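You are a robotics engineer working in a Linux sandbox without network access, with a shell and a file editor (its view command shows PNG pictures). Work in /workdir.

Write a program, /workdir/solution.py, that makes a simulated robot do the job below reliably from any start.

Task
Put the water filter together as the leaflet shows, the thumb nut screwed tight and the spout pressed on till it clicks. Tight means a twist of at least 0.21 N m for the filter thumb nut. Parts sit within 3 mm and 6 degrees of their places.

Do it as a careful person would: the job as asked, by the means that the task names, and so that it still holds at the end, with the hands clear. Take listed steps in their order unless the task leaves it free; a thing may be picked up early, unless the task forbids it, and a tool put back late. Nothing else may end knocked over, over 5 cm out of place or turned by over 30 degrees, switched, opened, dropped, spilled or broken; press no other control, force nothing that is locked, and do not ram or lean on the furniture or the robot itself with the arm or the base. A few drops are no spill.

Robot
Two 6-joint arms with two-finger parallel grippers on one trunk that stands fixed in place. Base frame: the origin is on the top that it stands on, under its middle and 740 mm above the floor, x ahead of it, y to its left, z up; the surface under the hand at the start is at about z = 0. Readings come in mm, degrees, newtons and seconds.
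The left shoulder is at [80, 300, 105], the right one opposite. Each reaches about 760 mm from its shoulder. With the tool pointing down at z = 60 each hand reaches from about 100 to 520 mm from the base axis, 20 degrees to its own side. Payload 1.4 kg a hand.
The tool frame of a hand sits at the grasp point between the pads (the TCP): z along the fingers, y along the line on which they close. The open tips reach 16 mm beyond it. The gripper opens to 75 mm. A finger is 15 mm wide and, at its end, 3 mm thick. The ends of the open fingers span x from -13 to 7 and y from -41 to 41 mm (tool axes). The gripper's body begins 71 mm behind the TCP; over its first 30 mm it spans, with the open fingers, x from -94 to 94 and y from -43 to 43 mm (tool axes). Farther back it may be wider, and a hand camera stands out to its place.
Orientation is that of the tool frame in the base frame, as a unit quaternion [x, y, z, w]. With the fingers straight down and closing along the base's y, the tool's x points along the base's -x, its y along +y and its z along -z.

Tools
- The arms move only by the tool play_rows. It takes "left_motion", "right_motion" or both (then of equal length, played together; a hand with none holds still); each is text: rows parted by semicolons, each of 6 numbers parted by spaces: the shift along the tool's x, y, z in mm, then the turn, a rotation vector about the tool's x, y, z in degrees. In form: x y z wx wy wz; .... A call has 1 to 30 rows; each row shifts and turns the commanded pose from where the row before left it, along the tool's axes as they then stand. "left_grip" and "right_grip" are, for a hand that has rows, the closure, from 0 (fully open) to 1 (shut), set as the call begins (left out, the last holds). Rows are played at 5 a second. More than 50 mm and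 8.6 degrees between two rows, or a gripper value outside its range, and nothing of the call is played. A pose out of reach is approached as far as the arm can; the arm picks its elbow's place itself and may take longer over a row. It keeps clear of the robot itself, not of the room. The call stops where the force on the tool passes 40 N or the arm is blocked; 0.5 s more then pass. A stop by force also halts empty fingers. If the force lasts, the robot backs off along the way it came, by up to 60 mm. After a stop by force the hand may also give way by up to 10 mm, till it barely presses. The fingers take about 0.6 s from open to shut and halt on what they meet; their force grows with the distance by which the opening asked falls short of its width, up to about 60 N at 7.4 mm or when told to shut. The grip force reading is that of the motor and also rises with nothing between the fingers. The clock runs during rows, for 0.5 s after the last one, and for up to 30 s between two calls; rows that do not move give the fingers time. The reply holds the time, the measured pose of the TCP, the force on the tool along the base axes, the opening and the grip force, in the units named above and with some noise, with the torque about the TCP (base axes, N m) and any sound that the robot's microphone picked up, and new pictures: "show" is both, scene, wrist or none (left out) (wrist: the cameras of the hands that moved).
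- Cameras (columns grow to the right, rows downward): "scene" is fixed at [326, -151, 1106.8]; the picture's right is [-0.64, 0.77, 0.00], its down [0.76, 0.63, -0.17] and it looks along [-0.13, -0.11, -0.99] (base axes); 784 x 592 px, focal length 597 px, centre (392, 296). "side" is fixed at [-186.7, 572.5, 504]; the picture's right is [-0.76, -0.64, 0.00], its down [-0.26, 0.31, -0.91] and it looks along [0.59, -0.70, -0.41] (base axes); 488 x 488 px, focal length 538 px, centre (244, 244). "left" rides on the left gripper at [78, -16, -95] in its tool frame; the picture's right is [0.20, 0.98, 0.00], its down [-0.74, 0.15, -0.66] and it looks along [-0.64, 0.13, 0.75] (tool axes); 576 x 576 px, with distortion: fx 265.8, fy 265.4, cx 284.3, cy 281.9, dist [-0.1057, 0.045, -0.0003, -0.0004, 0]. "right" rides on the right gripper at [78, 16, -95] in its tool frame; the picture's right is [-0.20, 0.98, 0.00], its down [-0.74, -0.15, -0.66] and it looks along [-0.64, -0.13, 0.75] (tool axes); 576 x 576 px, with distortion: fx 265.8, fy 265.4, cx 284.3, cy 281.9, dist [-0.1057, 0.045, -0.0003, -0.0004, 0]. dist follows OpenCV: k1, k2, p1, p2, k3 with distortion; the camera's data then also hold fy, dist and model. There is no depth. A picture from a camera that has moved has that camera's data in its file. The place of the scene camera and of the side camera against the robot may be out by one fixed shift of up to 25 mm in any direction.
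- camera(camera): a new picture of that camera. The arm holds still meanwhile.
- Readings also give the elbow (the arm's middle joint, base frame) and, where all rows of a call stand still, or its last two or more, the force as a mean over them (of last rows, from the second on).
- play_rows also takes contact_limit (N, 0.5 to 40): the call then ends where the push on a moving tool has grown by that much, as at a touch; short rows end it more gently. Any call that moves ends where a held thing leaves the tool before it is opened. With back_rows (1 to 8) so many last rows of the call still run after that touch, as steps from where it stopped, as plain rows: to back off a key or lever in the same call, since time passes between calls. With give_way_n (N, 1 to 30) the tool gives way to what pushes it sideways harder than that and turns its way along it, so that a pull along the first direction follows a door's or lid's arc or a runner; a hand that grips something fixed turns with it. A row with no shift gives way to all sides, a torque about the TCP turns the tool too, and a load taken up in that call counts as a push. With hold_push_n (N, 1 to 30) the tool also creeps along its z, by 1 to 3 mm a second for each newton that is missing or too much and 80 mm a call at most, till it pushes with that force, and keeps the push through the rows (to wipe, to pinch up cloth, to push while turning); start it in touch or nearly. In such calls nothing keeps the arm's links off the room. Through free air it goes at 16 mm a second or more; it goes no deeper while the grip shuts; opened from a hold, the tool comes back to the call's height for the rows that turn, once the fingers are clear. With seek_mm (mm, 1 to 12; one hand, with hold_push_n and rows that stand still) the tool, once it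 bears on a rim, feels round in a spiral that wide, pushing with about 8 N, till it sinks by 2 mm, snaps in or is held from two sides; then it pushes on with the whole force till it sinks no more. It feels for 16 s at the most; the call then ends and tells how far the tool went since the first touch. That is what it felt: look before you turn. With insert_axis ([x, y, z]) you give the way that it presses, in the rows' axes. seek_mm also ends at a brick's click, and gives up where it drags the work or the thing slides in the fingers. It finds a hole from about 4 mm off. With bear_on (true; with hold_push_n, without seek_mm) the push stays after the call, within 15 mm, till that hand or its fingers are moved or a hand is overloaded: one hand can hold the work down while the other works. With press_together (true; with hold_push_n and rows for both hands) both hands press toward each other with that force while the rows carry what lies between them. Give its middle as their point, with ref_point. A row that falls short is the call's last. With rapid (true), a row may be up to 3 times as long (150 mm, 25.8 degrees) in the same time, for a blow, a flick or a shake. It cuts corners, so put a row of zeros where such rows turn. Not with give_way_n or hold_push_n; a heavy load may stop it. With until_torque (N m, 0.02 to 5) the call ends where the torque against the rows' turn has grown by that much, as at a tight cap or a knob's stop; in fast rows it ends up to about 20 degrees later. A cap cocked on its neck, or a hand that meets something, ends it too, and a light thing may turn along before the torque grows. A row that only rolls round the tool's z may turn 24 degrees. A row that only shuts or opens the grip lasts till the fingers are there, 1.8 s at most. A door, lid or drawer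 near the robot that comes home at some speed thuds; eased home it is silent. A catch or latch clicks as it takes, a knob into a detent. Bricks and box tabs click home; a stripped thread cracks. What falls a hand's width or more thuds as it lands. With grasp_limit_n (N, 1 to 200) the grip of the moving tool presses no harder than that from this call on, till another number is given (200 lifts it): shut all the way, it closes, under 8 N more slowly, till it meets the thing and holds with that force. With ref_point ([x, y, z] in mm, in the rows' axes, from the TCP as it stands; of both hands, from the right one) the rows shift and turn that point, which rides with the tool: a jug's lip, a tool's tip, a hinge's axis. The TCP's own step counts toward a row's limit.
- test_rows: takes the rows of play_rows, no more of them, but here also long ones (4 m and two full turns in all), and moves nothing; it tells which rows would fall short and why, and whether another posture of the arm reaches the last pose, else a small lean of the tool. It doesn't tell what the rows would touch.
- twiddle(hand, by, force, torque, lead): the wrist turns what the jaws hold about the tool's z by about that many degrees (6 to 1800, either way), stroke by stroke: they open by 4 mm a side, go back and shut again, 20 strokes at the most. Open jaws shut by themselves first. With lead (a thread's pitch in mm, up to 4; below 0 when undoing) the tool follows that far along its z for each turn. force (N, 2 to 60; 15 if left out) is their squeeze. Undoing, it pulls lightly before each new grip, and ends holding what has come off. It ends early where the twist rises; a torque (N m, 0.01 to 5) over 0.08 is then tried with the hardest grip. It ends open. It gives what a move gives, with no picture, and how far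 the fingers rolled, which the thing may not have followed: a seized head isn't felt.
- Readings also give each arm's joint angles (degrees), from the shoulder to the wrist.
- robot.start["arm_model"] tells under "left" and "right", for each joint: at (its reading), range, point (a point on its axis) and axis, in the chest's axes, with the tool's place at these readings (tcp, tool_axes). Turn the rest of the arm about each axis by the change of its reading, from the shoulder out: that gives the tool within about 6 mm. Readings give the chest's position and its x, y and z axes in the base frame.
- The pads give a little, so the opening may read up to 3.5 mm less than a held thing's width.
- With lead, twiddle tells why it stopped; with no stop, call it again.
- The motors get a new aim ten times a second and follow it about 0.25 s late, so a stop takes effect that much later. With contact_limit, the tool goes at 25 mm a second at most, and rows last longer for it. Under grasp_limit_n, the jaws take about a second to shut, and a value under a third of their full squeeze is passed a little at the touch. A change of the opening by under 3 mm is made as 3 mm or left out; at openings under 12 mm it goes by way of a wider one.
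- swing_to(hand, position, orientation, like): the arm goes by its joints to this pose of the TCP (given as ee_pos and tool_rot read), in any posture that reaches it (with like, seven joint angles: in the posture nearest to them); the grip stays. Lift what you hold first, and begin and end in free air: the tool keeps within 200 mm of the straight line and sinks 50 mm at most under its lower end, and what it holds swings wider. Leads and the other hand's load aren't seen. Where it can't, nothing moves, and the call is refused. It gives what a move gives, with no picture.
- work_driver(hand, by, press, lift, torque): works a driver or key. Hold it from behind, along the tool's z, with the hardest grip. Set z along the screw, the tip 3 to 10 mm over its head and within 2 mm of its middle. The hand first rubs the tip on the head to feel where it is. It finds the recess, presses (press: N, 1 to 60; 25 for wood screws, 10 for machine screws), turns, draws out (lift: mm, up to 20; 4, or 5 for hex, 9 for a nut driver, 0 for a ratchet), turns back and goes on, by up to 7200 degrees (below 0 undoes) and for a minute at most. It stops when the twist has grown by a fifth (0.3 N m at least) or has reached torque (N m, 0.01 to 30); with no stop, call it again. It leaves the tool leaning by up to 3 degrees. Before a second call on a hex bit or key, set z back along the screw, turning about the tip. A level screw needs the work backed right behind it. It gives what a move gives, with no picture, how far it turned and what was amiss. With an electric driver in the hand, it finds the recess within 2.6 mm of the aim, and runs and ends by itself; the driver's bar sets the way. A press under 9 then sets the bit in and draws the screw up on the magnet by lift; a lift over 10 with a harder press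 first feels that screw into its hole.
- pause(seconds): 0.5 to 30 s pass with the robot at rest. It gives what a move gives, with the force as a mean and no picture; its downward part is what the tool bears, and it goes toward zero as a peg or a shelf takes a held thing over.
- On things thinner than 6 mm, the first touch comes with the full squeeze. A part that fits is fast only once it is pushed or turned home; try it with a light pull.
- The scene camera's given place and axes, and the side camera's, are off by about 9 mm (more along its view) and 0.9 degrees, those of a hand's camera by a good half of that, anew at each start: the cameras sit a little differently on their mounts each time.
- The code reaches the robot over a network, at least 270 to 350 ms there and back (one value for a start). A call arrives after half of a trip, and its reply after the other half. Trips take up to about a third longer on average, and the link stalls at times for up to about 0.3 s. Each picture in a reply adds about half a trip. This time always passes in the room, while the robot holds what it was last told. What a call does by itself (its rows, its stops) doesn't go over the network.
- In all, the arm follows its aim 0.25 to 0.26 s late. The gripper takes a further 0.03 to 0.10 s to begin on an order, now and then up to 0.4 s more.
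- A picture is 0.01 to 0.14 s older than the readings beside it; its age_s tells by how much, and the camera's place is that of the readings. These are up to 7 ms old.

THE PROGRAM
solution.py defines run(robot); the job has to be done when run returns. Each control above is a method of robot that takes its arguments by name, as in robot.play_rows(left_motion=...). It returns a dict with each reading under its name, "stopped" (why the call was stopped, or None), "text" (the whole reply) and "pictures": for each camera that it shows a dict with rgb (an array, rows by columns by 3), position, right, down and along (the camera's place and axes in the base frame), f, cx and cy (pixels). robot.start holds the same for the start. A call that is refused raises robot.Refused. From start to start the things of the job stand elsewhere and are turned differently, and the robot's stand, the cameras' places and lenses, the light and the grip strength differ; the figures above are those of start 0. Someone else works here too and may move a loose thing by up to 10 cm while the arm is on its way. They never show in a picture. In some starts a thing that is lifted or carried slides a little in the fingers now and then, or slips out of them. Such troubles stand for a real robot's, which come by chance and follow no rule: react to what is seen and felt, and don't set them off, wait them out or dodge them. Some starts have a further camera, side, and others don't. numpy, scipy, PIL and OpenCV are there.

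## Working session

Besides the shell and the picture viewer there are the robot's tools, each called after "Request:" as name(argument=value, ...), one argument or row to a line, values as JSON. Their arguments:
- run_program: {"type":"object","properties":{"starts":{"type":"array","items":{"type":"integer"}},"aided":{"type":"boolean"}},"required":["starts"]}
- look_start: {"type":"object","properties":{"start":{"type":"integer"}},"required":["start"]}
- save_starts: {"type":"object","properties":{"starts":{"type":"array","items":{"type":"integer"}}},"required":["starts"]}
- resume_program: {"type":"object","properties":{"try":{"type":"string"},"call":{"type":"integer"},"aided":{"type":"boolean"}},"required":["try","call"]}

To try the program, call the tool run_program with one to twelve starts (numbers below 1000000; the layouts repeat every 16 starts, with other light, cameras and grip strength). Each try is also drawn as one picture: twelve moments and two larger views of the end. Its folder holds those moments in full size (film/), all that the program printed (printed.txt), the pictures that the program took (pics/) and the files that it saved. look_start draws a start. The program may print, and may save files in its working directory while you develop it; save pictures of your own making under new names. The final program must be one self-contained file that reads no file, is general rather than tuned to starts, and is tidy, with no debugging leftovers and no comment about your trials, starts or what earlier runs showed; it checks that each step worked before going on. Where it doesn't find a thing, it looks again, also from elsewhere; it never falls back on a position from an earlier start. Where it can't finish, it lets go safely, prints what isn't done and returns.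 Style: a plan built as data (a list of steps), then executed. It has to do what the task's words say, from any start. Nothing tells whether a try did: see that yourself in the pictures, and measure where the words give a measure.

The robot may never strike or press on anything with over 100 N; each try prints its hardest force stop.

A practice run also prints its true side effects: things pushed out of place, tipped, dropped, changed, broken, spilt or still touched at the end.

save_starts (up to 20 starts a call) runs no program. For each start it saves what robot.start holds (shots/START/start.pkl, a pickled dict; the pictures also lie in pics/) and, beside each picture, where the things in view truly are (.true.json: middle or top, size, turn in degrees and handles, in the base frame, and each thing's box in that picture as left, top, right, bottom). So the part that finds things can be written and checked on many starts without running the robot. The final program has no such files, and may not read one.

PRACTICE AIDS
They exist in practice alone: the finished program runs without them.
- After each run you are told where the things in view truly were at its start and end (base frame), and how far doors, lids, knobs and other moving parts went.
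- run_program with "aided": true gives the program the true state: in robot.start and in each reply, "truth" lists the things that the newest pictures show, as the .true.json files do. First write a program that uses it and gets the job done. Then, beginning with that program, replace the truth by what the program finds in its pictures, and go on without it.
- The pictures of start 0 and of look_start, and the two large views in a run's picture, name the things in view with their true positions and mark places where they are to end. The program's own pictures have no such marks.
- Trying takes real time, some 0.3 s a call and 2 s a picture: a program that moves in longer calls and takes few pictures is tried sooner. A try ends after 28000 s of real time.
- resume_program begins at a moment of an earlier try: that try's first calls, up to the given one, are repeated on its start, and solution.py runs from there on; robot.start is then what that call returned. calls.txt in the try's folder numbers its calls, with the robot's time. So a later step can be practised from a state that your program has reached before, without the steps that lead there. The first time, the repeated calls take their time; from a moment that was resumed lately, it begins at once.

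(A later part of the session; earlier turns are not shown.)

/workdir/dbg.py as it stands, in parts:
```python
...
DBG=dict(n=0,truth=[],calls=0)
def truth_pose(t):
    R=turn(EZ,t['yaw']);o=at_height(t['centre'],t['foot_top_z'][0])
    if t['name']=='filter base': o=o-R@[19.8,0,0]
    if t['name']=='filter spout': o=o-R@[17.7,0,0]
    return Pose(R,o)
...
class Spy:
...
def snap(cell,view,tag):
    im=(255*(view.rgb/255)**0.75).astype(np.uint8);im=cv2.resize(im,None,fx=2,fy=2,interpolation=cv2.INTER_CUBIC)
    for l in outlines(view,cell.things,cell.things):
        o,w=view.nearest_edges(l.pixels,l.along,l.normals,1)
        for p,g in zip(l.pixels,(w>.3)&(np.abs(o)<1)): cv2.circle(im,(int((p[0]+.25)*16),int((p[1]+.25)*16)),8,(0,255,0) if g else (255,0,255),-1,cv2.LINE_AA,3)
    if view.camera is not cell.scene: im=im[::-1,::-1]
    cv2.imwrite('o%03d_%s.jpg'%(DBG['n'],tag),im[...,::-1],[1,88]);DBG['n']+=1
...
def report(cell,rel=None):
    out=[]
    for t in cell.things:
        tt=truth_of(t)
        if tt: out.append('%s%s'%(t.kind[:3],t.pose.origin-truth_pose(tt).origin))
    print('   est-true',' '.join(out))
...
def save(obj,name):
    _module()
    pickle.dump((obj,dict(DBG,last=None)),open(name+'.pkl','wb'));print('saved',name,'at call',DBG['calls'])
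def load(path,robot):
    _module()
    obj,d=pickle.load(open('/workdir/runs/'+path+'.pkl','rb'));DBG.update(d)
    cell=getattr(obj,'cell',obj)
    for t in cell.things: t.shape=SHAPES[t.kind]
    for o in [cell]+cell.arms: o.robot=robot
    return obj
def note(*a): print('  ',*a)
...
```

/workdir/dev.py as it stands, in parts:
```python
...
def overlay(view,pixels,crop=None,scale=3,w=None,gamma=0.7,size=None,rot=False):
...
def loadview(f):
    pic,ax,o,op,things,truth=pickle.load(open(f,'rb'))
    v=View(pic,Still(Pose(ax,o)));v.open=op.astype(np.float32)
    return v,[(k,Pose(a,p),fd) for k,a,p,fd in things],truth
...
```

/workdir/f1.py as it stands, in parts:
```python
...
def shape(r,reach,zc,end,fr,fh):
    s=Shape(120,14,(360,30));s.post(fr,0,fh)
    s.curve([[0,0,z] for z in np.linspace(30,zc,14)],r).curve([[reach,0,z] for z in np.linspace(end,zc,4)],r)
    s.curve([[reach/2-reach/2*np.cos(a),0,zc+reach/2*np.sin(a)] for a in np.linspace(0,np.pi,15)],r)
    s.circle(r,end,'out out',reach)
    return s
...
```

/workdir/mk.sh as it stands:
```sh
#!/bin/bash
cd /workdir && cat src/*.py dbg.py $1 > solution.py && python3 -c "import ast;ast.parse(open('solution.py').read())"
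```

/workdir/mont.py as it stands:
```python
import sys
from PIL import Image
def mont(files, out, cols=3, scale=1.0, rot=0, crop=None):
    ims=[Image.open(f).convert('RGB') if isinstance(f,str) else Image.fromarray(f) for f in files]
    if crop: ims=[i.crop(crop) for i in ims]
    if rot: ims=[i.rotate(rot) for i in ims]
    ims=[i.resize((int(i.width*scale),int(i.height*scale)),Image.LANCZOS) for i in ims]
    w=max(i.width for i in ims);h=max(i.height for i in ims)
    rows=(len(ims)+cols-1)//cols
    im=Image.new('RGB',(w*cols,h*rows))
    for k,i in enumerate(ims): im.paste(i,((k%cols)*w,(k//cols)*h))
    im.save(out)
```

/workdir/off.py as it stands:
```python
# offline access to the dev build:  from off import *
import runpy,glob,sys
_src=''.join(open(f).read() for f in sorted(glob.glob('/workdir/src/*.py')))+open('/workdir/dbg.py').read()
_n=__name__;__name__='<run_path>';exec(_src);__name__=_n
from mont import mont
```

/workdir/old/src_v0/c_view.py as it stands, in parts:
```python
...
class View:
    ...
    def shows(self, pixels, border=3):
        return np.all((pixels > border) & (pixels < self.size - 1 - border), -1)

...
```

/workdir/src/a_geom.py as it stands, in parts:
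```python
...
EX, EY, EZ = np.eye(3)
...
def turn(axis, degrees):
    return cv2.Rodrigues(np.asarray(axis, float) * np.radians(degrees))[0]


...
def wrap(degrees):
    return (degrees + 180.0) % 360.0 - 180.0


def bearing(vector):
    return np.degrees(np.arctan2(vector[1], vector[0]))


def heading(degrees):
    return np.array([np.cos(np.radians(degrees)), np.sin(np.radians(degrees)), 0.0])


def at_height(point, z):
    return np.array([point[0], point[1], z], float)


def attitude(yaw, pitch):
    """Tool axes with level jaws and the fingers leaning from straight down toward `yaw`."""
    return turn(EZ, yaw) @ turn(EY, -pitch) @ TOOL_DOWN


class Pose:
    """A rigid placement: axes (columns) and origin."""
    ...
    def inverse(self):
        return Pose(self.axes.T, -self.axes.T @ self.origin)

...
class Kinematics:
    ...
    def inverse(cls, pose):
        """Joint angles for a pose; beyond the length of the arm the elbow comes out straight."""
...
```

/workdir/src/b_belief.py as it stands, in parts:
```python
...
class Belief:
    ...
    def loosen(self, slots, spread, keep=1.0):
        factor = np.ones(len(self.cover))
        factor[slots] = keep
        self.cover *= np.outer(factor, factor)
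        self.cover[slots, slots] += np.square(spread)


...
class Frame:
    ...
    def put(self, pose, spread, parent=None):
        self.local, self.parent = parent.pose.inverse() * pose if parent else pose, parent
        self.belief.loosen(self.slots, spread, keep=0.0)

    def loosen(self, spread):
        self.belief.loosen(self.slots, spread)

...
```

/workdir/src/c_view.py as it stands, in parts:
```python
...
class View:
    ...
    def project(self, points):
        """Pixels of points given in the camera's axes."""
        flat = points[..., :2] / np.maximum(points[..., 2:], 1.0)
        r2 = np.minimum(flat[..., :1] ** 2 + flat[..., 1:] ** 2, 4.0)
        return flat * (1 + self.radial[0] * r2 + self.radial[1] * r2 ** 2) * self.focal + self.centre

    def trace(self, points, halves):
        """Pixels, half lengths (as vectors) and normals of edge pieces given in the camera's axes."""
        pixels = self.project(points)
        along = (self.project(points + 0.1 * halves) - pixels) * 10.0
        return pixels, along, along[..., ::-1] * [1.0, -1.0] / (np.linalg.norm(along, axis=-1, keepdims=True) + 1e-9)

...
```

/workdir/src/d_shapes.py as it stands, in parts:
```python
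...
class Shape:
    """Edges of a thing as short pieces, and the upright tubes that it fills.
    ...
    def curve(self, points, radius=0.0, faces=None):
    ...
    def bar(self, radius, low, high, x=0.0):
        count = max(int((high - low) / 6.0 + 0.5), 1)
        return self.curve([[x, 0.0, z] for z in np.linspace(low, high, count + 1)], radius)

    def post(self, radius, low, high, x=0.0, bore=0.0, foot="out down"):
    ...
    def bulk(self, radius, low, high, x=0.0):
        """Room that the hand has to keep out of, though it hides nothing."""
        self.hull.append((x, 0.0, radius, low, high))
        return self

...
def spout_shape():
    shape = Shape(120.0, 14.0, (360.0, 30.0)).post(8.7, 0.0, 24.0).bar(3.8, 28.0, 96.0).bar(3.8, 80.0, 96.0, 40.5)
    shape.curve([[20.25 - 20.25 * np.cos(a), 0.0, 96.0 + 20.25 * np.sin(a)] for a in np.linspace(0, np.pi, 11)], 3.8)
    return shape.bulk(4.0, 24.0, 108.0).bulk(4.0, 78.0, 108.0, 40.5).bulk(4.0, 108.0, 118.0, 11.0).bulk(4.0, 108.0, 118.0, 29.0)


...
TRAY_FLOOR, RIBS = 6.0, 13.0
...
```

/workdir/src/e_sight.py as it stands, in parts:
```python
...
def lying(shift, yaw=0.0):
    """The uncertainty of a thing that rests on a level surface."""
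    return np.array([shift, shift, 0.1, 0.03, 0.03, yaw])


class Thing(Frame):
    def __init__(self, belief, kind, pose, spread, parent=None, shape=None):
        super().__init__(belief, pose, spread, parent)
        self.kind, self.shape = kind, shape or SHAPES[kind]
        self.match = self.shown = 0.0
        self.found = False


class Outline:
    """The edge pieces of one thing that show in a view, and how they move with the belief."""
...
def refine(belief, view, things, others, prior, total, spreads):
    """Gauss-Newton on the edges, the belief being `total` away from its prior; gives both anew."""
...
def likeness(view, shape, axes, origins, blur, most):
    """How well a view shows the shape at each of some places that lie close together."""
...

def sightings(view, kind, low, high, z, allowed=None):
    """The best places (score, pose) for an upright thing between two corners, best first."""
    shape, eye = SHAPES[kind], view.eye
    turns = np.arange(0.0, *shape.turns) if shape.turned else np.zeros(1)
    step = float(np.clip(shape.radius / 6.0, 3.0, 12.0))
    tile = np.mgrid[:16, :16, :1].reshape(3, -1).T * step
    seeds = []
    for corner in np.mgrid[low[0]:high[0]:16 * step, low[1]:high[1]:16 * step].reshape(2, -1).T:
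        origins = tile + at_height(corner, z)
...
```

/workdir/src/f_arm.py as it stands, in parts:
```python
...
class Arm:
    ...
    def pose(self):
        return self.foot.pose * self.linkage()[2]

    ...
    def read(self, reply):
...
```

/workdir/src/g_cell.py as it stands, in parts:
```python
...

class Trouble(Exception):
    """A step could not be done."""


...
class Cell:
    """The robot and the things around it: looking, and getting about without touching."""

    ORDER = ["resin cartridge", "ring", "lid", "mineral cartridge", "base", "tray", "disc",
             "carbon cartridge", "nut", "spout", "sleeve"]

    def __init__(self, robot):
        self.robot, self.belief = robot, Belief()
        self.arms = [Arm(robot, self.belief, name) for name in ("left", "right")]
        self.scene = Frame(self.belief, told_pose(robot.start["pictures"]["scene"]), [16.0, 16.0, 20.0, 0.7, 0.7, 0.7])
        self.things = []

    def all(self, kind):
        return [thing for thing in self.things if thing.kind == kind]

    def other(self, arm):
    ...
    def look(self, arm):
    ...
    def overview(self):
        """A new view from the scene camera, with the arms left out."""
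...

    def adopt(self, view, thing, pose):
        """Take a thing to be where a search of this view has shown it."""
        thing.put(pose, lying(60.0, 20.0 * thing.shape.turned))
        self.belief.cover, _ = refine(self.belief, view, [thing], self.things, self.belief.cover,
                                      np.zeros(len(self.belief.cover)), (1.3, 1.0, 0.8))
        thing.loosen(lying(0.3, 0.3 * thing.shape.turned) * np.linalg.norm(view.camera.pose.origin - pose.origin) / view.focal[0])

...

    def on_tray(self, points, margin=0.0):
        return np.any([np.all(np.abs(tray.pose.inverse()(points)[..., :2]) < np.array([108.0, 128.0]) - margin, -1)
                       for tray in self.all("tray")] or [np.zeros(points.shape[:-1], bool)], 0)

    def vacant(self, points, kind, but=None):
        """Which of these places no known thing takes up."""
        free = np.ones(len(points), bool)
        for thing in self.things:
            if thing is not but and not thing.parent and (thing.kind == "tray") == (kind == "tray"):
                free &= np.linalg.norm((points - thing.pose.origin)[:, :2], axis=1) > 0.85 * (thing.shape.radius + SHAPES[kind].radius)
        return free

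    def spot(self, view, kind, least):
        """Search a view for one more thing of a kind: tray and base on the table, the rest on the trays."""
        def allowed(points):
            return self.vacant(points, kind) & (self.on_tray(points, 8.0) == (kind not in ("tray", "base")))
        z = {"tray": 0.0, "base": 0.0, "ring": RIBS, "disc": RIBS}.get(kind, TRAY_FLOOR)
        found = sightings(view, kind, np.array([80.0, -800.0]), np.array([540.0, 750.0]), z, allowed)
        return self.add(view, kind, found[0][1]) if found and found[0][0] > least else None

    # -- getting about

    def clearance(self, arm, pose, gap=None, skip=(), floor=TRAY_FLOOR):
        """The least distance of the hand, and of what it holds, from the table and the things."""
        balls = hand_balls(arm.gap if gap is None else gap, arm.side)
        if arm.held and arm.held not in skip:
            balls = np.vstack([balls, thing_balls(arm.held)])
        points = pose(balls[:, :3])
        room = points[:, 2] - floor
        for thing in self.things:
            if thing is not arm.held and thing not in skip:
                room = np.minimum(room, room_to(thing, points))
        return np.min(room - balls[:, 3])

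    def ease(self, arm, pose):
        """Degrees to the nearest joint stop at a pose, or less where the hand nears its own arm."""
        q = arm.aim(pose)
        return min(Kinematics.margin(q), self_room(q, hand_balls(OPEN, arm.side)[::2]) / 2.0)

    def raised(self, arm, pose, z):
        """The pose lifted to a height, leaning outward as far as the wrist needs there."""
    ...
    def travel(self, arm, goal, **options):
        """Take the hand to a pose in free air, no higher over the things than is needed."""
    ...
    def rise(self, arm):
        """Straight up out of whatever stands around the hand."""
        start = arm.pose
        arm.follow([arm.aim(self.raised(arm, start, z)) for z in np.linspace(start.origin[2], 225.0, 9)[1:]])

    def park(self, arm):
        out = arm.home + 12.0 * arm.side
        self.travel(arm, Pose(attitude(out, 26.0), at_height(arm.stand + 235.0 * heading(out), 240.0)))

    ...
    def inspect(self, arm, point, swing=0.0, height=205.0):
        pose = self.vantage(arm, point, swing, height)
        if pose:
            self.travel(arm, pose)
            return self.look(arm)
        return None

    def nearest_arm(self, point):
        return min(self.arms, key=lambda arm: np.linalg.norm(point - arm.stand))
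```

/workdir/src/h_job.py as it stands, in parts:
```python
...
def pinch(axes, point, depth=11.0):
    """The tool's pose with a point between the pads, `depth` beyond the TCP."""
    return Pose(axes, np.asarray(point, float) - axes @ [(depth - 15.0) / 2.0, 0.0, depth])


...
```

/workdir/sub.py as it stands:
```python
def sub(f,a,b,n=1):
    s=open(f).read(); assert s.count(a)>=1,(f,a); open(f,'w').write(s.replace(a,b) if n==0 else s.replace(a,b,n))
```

```bash
cd /workdir && python3 - <<'E'
from sub import sub
sub('src/d_shapes.py','''    shape = Shape(120.0, 14.0, (360.0, 30.0)).post(8.7, 0.0, 24.0).bar(3.8, 28.0, 96.0).bar(3.8, 80.0, 96.0, 40.5)
    shape.curve([[20.25 - 20.25 * np.cos(a), 0.0, 96.0 + 20.25 * np.sin(a)] for a in np.linspace(0, np.pi, 11)], 3.8)
    return shape.bulk(4.0, 24.0, 108.0).bulk(4.0, 78.0, 108.0, 40.5)''','''    shape = Shape(120.0, 14.0, (360.0, 30.0)).post(8.8, 0.0, 24.3).bar(3.7, 30.0, 96.0).bar(3.7, 87.0, 96.0, 40.4)
    shape.curve([[20.2 - 20.2 * np.cos(a), 0.0, 96.0 + 20.2 * np.sin(a)] for a in np.linspace(0, np.pi, 13)], 3.7)
    return shape.bulk(4.0, 24.0, 108.0).bulk(4.0, 86.0, 108.0, 40.4)''')
E
for d in runs/*; do n=$(ls $d/v*.pkl 2>/dev/null | wc -l); [ $n -gt 0 ] && echo -n "$d:$n "; done; du -sh runs; df -h . | tail -1
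python3 - <<'E'
from dev import *
ims=[]
for d in sorted(glob.glob('runs/00[89]*')+glob.glob('runs/010*')):
    for f in sorted(glob.glob(d+'/v*.pkl')):
        v,T,tr=loadview(f)
        t=[t for t in tr if 'sleeve' in t['name']]
        if not t: continue
        c=v.eye.inverse()(np.array(t[0]['centre']));px=v.project(c)
        if c[2]>30 and (px>40).all() and (px<536).all() and np.linalg.norm(c)<380:
            h=90*266/np.linalg.norm(c)*1.1
            ims.append(overlay(v,np.zeros((0,2)),np.r_[px-h,px+h],size=320,rot=True,gamma=1));print(f,end=' ')
mont(ims[:24],'v/a.png',cols=6)
E
```

```text
runs/010_start0:8 runs/011_start0:14 runs/014_start0:1 runs/015_start0:48 runs/016_start0:17 runs/017_start0:6 runs/018_start0:6 runs/019_start0:18 runs/020_start0:8 runs/021_start0:3 691M	runs
/dev/vda        252G  2.4G   79G   3% /
runs/010_start0/v001.pkl runs/010_start0/v002.pkl runs/010_start0/v003.pkl 
```

View /workdir/v/a.png

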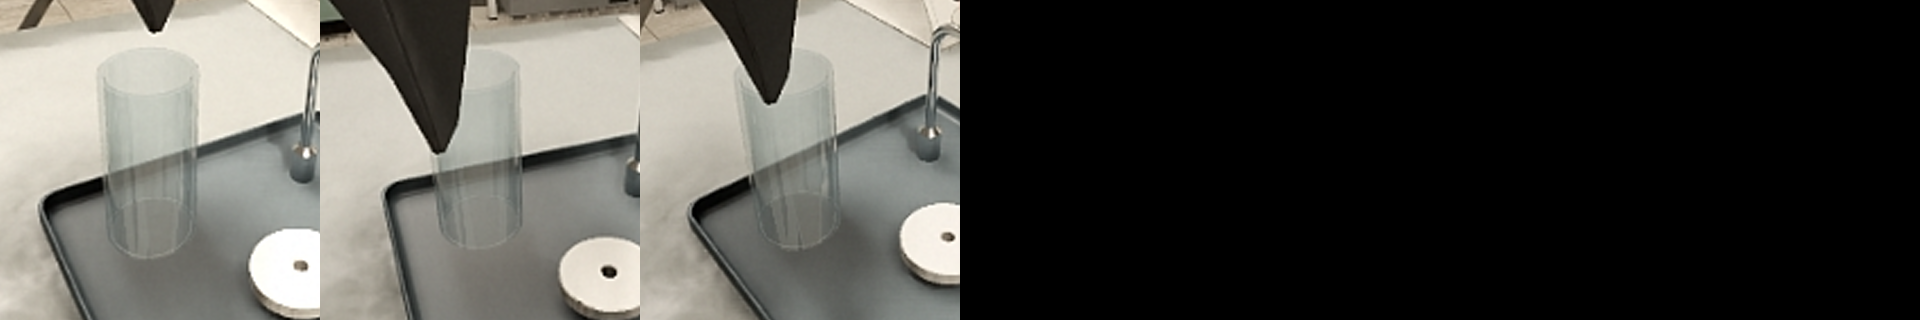

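```bash
cd /workdir && cat > r1.py <<'E'
from off import *
import json
class R: pass
for s in range(16):
    r=R();r.start=pickle.load(open(f'shots/{s}/start.pkl','rb'));cell=Cell(r)
    T=[t for t in json.load(open(f'shots/{s}/pics/000_scene.true.json'))['things'] if t['name']=='filter base']
    b=truth_pose(T[0]);tgt=bearing(b.axes[:,0]);n=b([72,0,26])
    arm=cell.nearest_arm(n);rad=bearing(n-arm.stand)
    out=[]
    for p in (6,12,20,28):
        ok=[a for a in range(-180,180,5) if min(cell.ease(arm,Pose(turn(EZ,rad+a),n+[0,0,dz])*pinch(attitude(0,p),[0,0,92])) for dz in (0,20))>2]
        out.append((p,(min(ok),max(ok),len(ok)*5) if ok else None))
    rb=b.origin-arm.stand;o2=[]
    for p in (8,12,18,24,30):
        ok=[a for a in range(-180,180,5) if min(cell.ease(arm,pinch(attitude(bearing(rb)+a,p),b([0,0,z]))) for z in (162,172))>2]
        o2.append((p,(min(ok),max(ok)) if ok else None))
    print(s,arm.name[0],'r %.0f tgt-rad %.0f'%(np.linalg.norm((n-arm.stand)[:2]),wrap(tgt-rad)),out,'\n      nut r %.0f'%np.linalg.norm(rb[:2]),o2)
E
python3 r1.py
```

```text
0 r r 317 tgt-rad -59 [(6, (-115, 115, 235)), (12, (-105, 105, 215)), (20, (-90, 90, 185)), (28, (-85, 85, 175))] 
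      nut r 287 [(8, (-60, 60)), (12, (-70, 70)), (18, (-75, 75)), (24, (-75, 75)), (30, (-75, 75))]
1 r r 306 tgt-rad 67 [(6, (-115, 115, 235)), (12, (-105, 105, 215)), (20, (-95, 95, 195)), (28, (-90, 85, 180))] 
      nut r 285 [(8, (-65, 60)), (12, (-70, 70)), (18, (-75, 75)), (24, (-75, 75)), (30, (-75, 75))]
2 r r 287 tgt-rad -31 [(6, (-120, 115, 240)), (12, (-105, 105, 215)), (20, (-95, 95, 195)), (28, (-90, 90, 185))] 
      nut r 228 [(8, (-60, 60)), (12, (-65, 65)), (18, (-70, 70)), (24, (-70, 70)), (30, (-70, 70))]
3 l r 305 tgt-rad -136 [(6, (-115, 120, 240)), (12, (-105, 105, 215)), (20, (-95, 95, 195)), (28, (-85, 90, 180))] 
      nut r 361 [(8, None), (12, (-50, 50)), (18, (-65, 65)), (24, (-70, 70)), (30, (-70, 70))]
4 r r 280 tgt-rad -12 [(6, (-120, 120, 245)), (12, (-110, 110, 225)), (20, (-95, 95, 195)), (28, (-90, 90, 185))] 
      nut r 210 [(8, (-55, 55)), (12, (-65, 65)), (18, (-65, 65)), (24, (-65, 65)), (30, (-65, 65))]
5 r r 290 tgt-rad -24 [(6, (-120, 115, 240)), (12, (-105, 105, 215)), (20, (-95, 95, 195)), (28, (-90, 90, 185))] 
      nut r 226 [(8, (-60, 60)), (12, (-65, 65)), (18, (-70, 70)), (24, (-70, 70)), (30, (-70, 70))]
6 r r 262 tgt-rad -122 [(6, (-120, 120, 245)), (12, (-110, 110, 225)), (20, (-95, 95, 195)), (28, (-90, 90, 185))] 
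      nut r 307 [(8, (-55, 55)), (12, (-70, 65)), (18, (-70, 70)), (24, (-75, 75)), (30, (-75, 75))]
7 l r 261 tgt-rad 112 [(6, (-120, 120, 245)), (12, (-110, 110, 225)), (20, (-95, 95, 195)), (28, (-90, 90, 185))] 
      nut r 296 [(8, (-60, 60)), (12, (-70, 70)), (18, (-75, 75)), (24, (-75, 75)), (30, (-75, 75))]
8 r r 296 tgt-rad -92 [(6, (-115, 115, 235)), (12, (-105, 105, 215)), (20, (-95, 95, 195)), (28, (-90, 90, 185))] 
      nut r 307 [(8, (-55, 55)), (12, (-65, 65)), (18, (-70, 70)), (24, (-75, 75)), (30, (-75, 75))]
9 r r 278 tgt-rad 58 [(6, (-120, 115, 240)), (12, (-110, 110, 225)), (20, (-95, 95, 195)), (28, (-90, 90, 185))] 
      nut r 247 [(8, (-65, 65)), (12, (-70, 70)), (18, (-70, 70)), (24, (-70, 70)), (30, (-70, 70))]
10 r r 261 tgt-rad -55 [(6, (-120, 120, 245)), (12, (-110, 110, 225)), (20, (-95, 95, 195)), (28, (-90, 90, 185))] 
      nut r 227 [(8, (-60, 60)), (12, (-65, 65)), (18, (-70, 70)), (24, (-70, 70)), (30, (-70, 70))]
11 r r 357 tgt-rad 59 [(6, (-105, 105, 215)), (12, (-90, 90, 185)), (20, (-85, 85, 175)), (28, (-85, 85, 175))] 
      nut r 326 [(8, (-45, 45)), (12, (-65, 65)), (18, (-70, 70)), (24, (-75, 70)), (30, (-75, 75))]
12 r r 267 tgt-rad 103 [(6, (-120, 120, 245)), (12, (-110, 110, 225)), (20, (-95, 95, 195)), (28, (-90, 90, 185))] 
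      nut r 291 [(8, (-60, 60)), (12, (-70, 70)), (18, (-75, 75)), (24, (-75, 75)), (30, (-75, 75))]
13 r r 221 tgt-rad 170 [(6, (-120, 120, 245)), (12, (-105, 105, 215)), (20, (-90, 90, 185)), (28, (-85, 85, 175))] 
      nut r 293 [(8, (-60, 60)), (12, (-70, 70)), (18, (-75, 75)), (24, (-75, 75)), (30, (-75, 75))]
14 r r 297 tgt-rad -23 [(6, (-120, 115, 240)), (12, (-105, 105, 215)), (20, (-95, 95, 195)), (28, (-90, 90, 185))] 
      nut r 233 [(8, (-60, 60)), (12, (-70, 70)), (18, (-70, 70)), (24, (-70, 70)), (30, (-70, 70))]
15 l r 408 tgt-rad 47 [(6, None), (12, (-65, 65, 135)), (20, (-75, 75, 155)), (28, (-75, 75, 155))] 
      nut r 363 [(8, None), (12, (-50, 50)), (18, (-65, 65)), (24, (-70, 70)), (30, (-70, 70))]
```

```bash
cd /workdir
python3 - <<'E'
from sub import sub
s=open('src/e_sight.py').read()
i=s.index('def sightings(')
s=s[:i]+'''def sightings(view, shape, low, high, rest):
    """The best places (score, pose) for a shape between two corners, best first.

    `rest` turns points of the table into the places at which the thing could stand there.
    """
    eye = view.eye
    turns = np.arange(0.0, *shape.turns) if shape.turned else np.zeros(1)
    step = float(np.clip(shape.radius / 6.0, 3.0, 12.0))
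    tile = np.mgrid[:16, :16, :1].reshape(3, -1).T * step
    seeds = []
    for corner in np.mgrid[low[0]:high[0]:16 * step, low[1]:high[1]:16 * step].reshape(2, -1).T:
        origins = tile + at_height(corner, 0.0)
        origins = rest(origins[np.all(origins[:, :2] < high[:2], 1)])
        origins = origins[view.shows(origins)]
        if len(origins):
            depth = eye.inverse()(origins)[:, 2].mean()
            blur = float(2.0 ** np.round(np.log2(max(0.4 * step * view.focal[0] / depth, 0.7))))
            for yaw in turns:
                score = likeness(view, shape, turn(EZ, yaw), origins, blur, 48)
                seeds += [(score[k], origins[k], yaw, blur) for k in np.argsort(-score)[:3]]
    seeds.sort(key=lambda seed: -seed[0])
    tried, found = [], []
    for _, origin, yaw, blur in seeds:
        if len(found) < 8 and all(np.linalg.norm(origin - o) > 2.5 * step or abs(wrap(yaw - y)) > 35.0 for o, y in tried):
            tried.append((origin, yaw))
            for share in (0.5, 0.2, 0.08):
                origins = origin + (np.mgrid[-2:3, -2:3, :1].reshape(3, -1).T * share * step)
                yaws = yaw + (np.arange(-2, 3) * share * turns[1] if len(turns) > 1 else turns)
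                sharp = max(blur * share, 0.5) if share > 0.1 else 0.5
                scores = np.array([likeness(view, shape, turn(EZ, y), origins, sharp, 160) for y in yaws])
                i, k = np.unravel_index(np.argmax(scores), scores.shape)
                origin, yaw = origins[k], yaws[i]
            found.append((scores.max(), Pose(turn(EZ, yaw), origin)))
    return sorted(found, key=lambda pair: -pair[0])


'''
open('src/e_sight.py','w').write(s)
sub('src/c_view.py','''    def trace(self''','''    def shows(self, points):
        """Which points of the room lie in the picture, at a size that is worth searching."""
        seen = self.eye.inverse()(points)
        pixels = self.project(seen)
        return ((seen[:, 2] > 40.0) & (np.linalg.norm(seen, axis=1) < 2.3 * self.focal[0])
                & np.all((pixels > 0.0) & (pixels < self.open.shape[::-1]), 1))

    def trace(self''')
s=open('src/g_cell.py').read()
i=s.index('    def adopt(');j=s.index('    # -- getting about')
s=s[:i]+'''    def on_tray(self, points, margin=0.0):
        return np.any([np.all(np.abs(tray.pose.inverse()(points)[..., :2]) < np.array([108.0, 128.0]) - margin, -1)
                       for tray in self.all("tray")] or [np.zeros(points.shape[:-1], bool)], 0)

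    def places(self, thing, points):
        """The places over these points of the table at which a thing could stand."""
        laid_out = thing in self.unseen and thing.kind not in ("tray", "base")
        free = self.on_tray(points, 8.0) if laid_out else np.ones(len(points), bool)
        z = np.where(self.on_tray(points) & (thing.kind not in ("tray", "base")), TRAY_FLOOR, 0.0)
        for other in self.things:
            apart = np.linalg.norm((points - other.pose.origin)[:, :2], axis=1)
            if other.kind == "ribs" and thing.kind in ON_RIBS:
                z[apart < 14.0] = RIBS
            elif other is not thing and not other.parent and not other.doubted and (other.kind == "tray") == (thing.kind == "tray"):
                free &= apart > 0.85 * (other.shape.radius + thing.shape.radius)
        return (points + np.outer(z + (RIBS - z) * (laid_out and thing.kind in ON_RIBS), EZ))[free]

    def adopt(self, view, thing, pose):
        """Take a thing to be where a search of this view has shown it."""
        thing.put(pose, lying(60.0, 20.0 * thing.shape.turned))
        if thing in self.unseen:
            self.unseen.remove(thing)
            self.things.append(thing)
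        self.belief.cover, _ = refine(self.belief, view, [thing], self.things, self.belief.cover,
                                      np.zeros(len(self.belief.cover)), (1.3, 1.0, 0.8))
        thing.loosen(lying(0.3, 0.3 * thing.shape.turned) * np.linalg.norm(view.eye.origin - pose.origin) / view.focal[0])
        thing.doubted = False

    def gather(self, view):
        """Search a view for what has not been seen yet, or is no longer where it was."""
        for thing in self.unseen + [thing for thing in self.things if thing.doubted]:
            low, high = TABLE if thing in self.unseen else thing.pose.origin + np.array([[-140.0], [140.0]])
            if thing.kind in ("sleeve", "spout"):
                continue
            found = sightings(view, thing.shape, low, high, lambda points: self.places(thing, points))
            if found and found[0][0] > 0.4:
                self.adopt(view, thing, found[0][1])
                note("spotted", thing.kind, "%.2f" % found[0][0], thing.pose.origin)

'''+s[j:]
s=s.replace('''        self.things = []

''','''        self.things = []
        self.unseen = [Thing(self.belief, kind, Pose(), np.zeros(6)) for kind in self.WANTED]

''')
s=s.replace('''"carbon cartridge", "nut", "spout", "sleeve"]
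''','''"carbon cartridge", "nut", "spout", "sleeve"]
    WANTED = ["tray", "tray", "base", "ring", "resin cartridge", "lid", "mineral cartridge",
              "disc", "disc", "disc", "carbon cartridge", "nut", "spout", "sleeve"]
''')
s=s.replace('''class Trouble(''','''TABLE = np.array([[80.0, -800.0], [540.0, 750.0]])
ON_RIBS = ("ring", "disc")


class Trouble(''')
s=s.replace("at_height(arm.stand + 235.0 * heading(out), 240.0)","at_height(arm.stand + 200.0 * heading(out), 250.0)").replace("attitude(out, 26.0)","attitude(out, 28.0)")
open('src/g_cell.py','w').write(s)
sub('src/e_sight.py','self.found = False\n\n\nclass Outline','self.found = self.doubted = False\n\n\nclass Outline')
E
cat > x10.py <<'E'
def run(robot):
    robot=Spy(robot);cell=Cell(robot);DBG['quiet']=1
    for arm in cell.arms:
        cell.rise(arm);cell.park(arm)
    view=cell.overview();cell.gather(view);snap(cell,view,'s')
    print([t.kind for t in cell.unseen])
    for arm in cell.arms:
        for b in (-35,):
            if len(cell.unseen)>2:
                out=b*arm.side
                cell.travel(arm,Pose(attitude(out,28),at_height(arm.stand+200*heading(out),250)))
                view=cell.overview();cell.gather(view);snap(cell,view,'s')
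                cell.gather(cell.look(arm))
    for tray in cell.all('tray'):
        arm=cell.nearest_arm(tray.pose.origin)
        for k,(swing,h) in enumerate(((0,235),(30,215),(-30,215))):
            view=cell.inspect(arm,tray.pose.origin,swing,h)
            if view: cell.gather(view)
        cell.inspect(arm,cell.all('base')[0].pose.origin+[0,0,40],0,215)
        cell.park(arm)
    report(cell)
    save(cell,'s1')
E
./mk.sh x10.py
```

```text
(no output)
```

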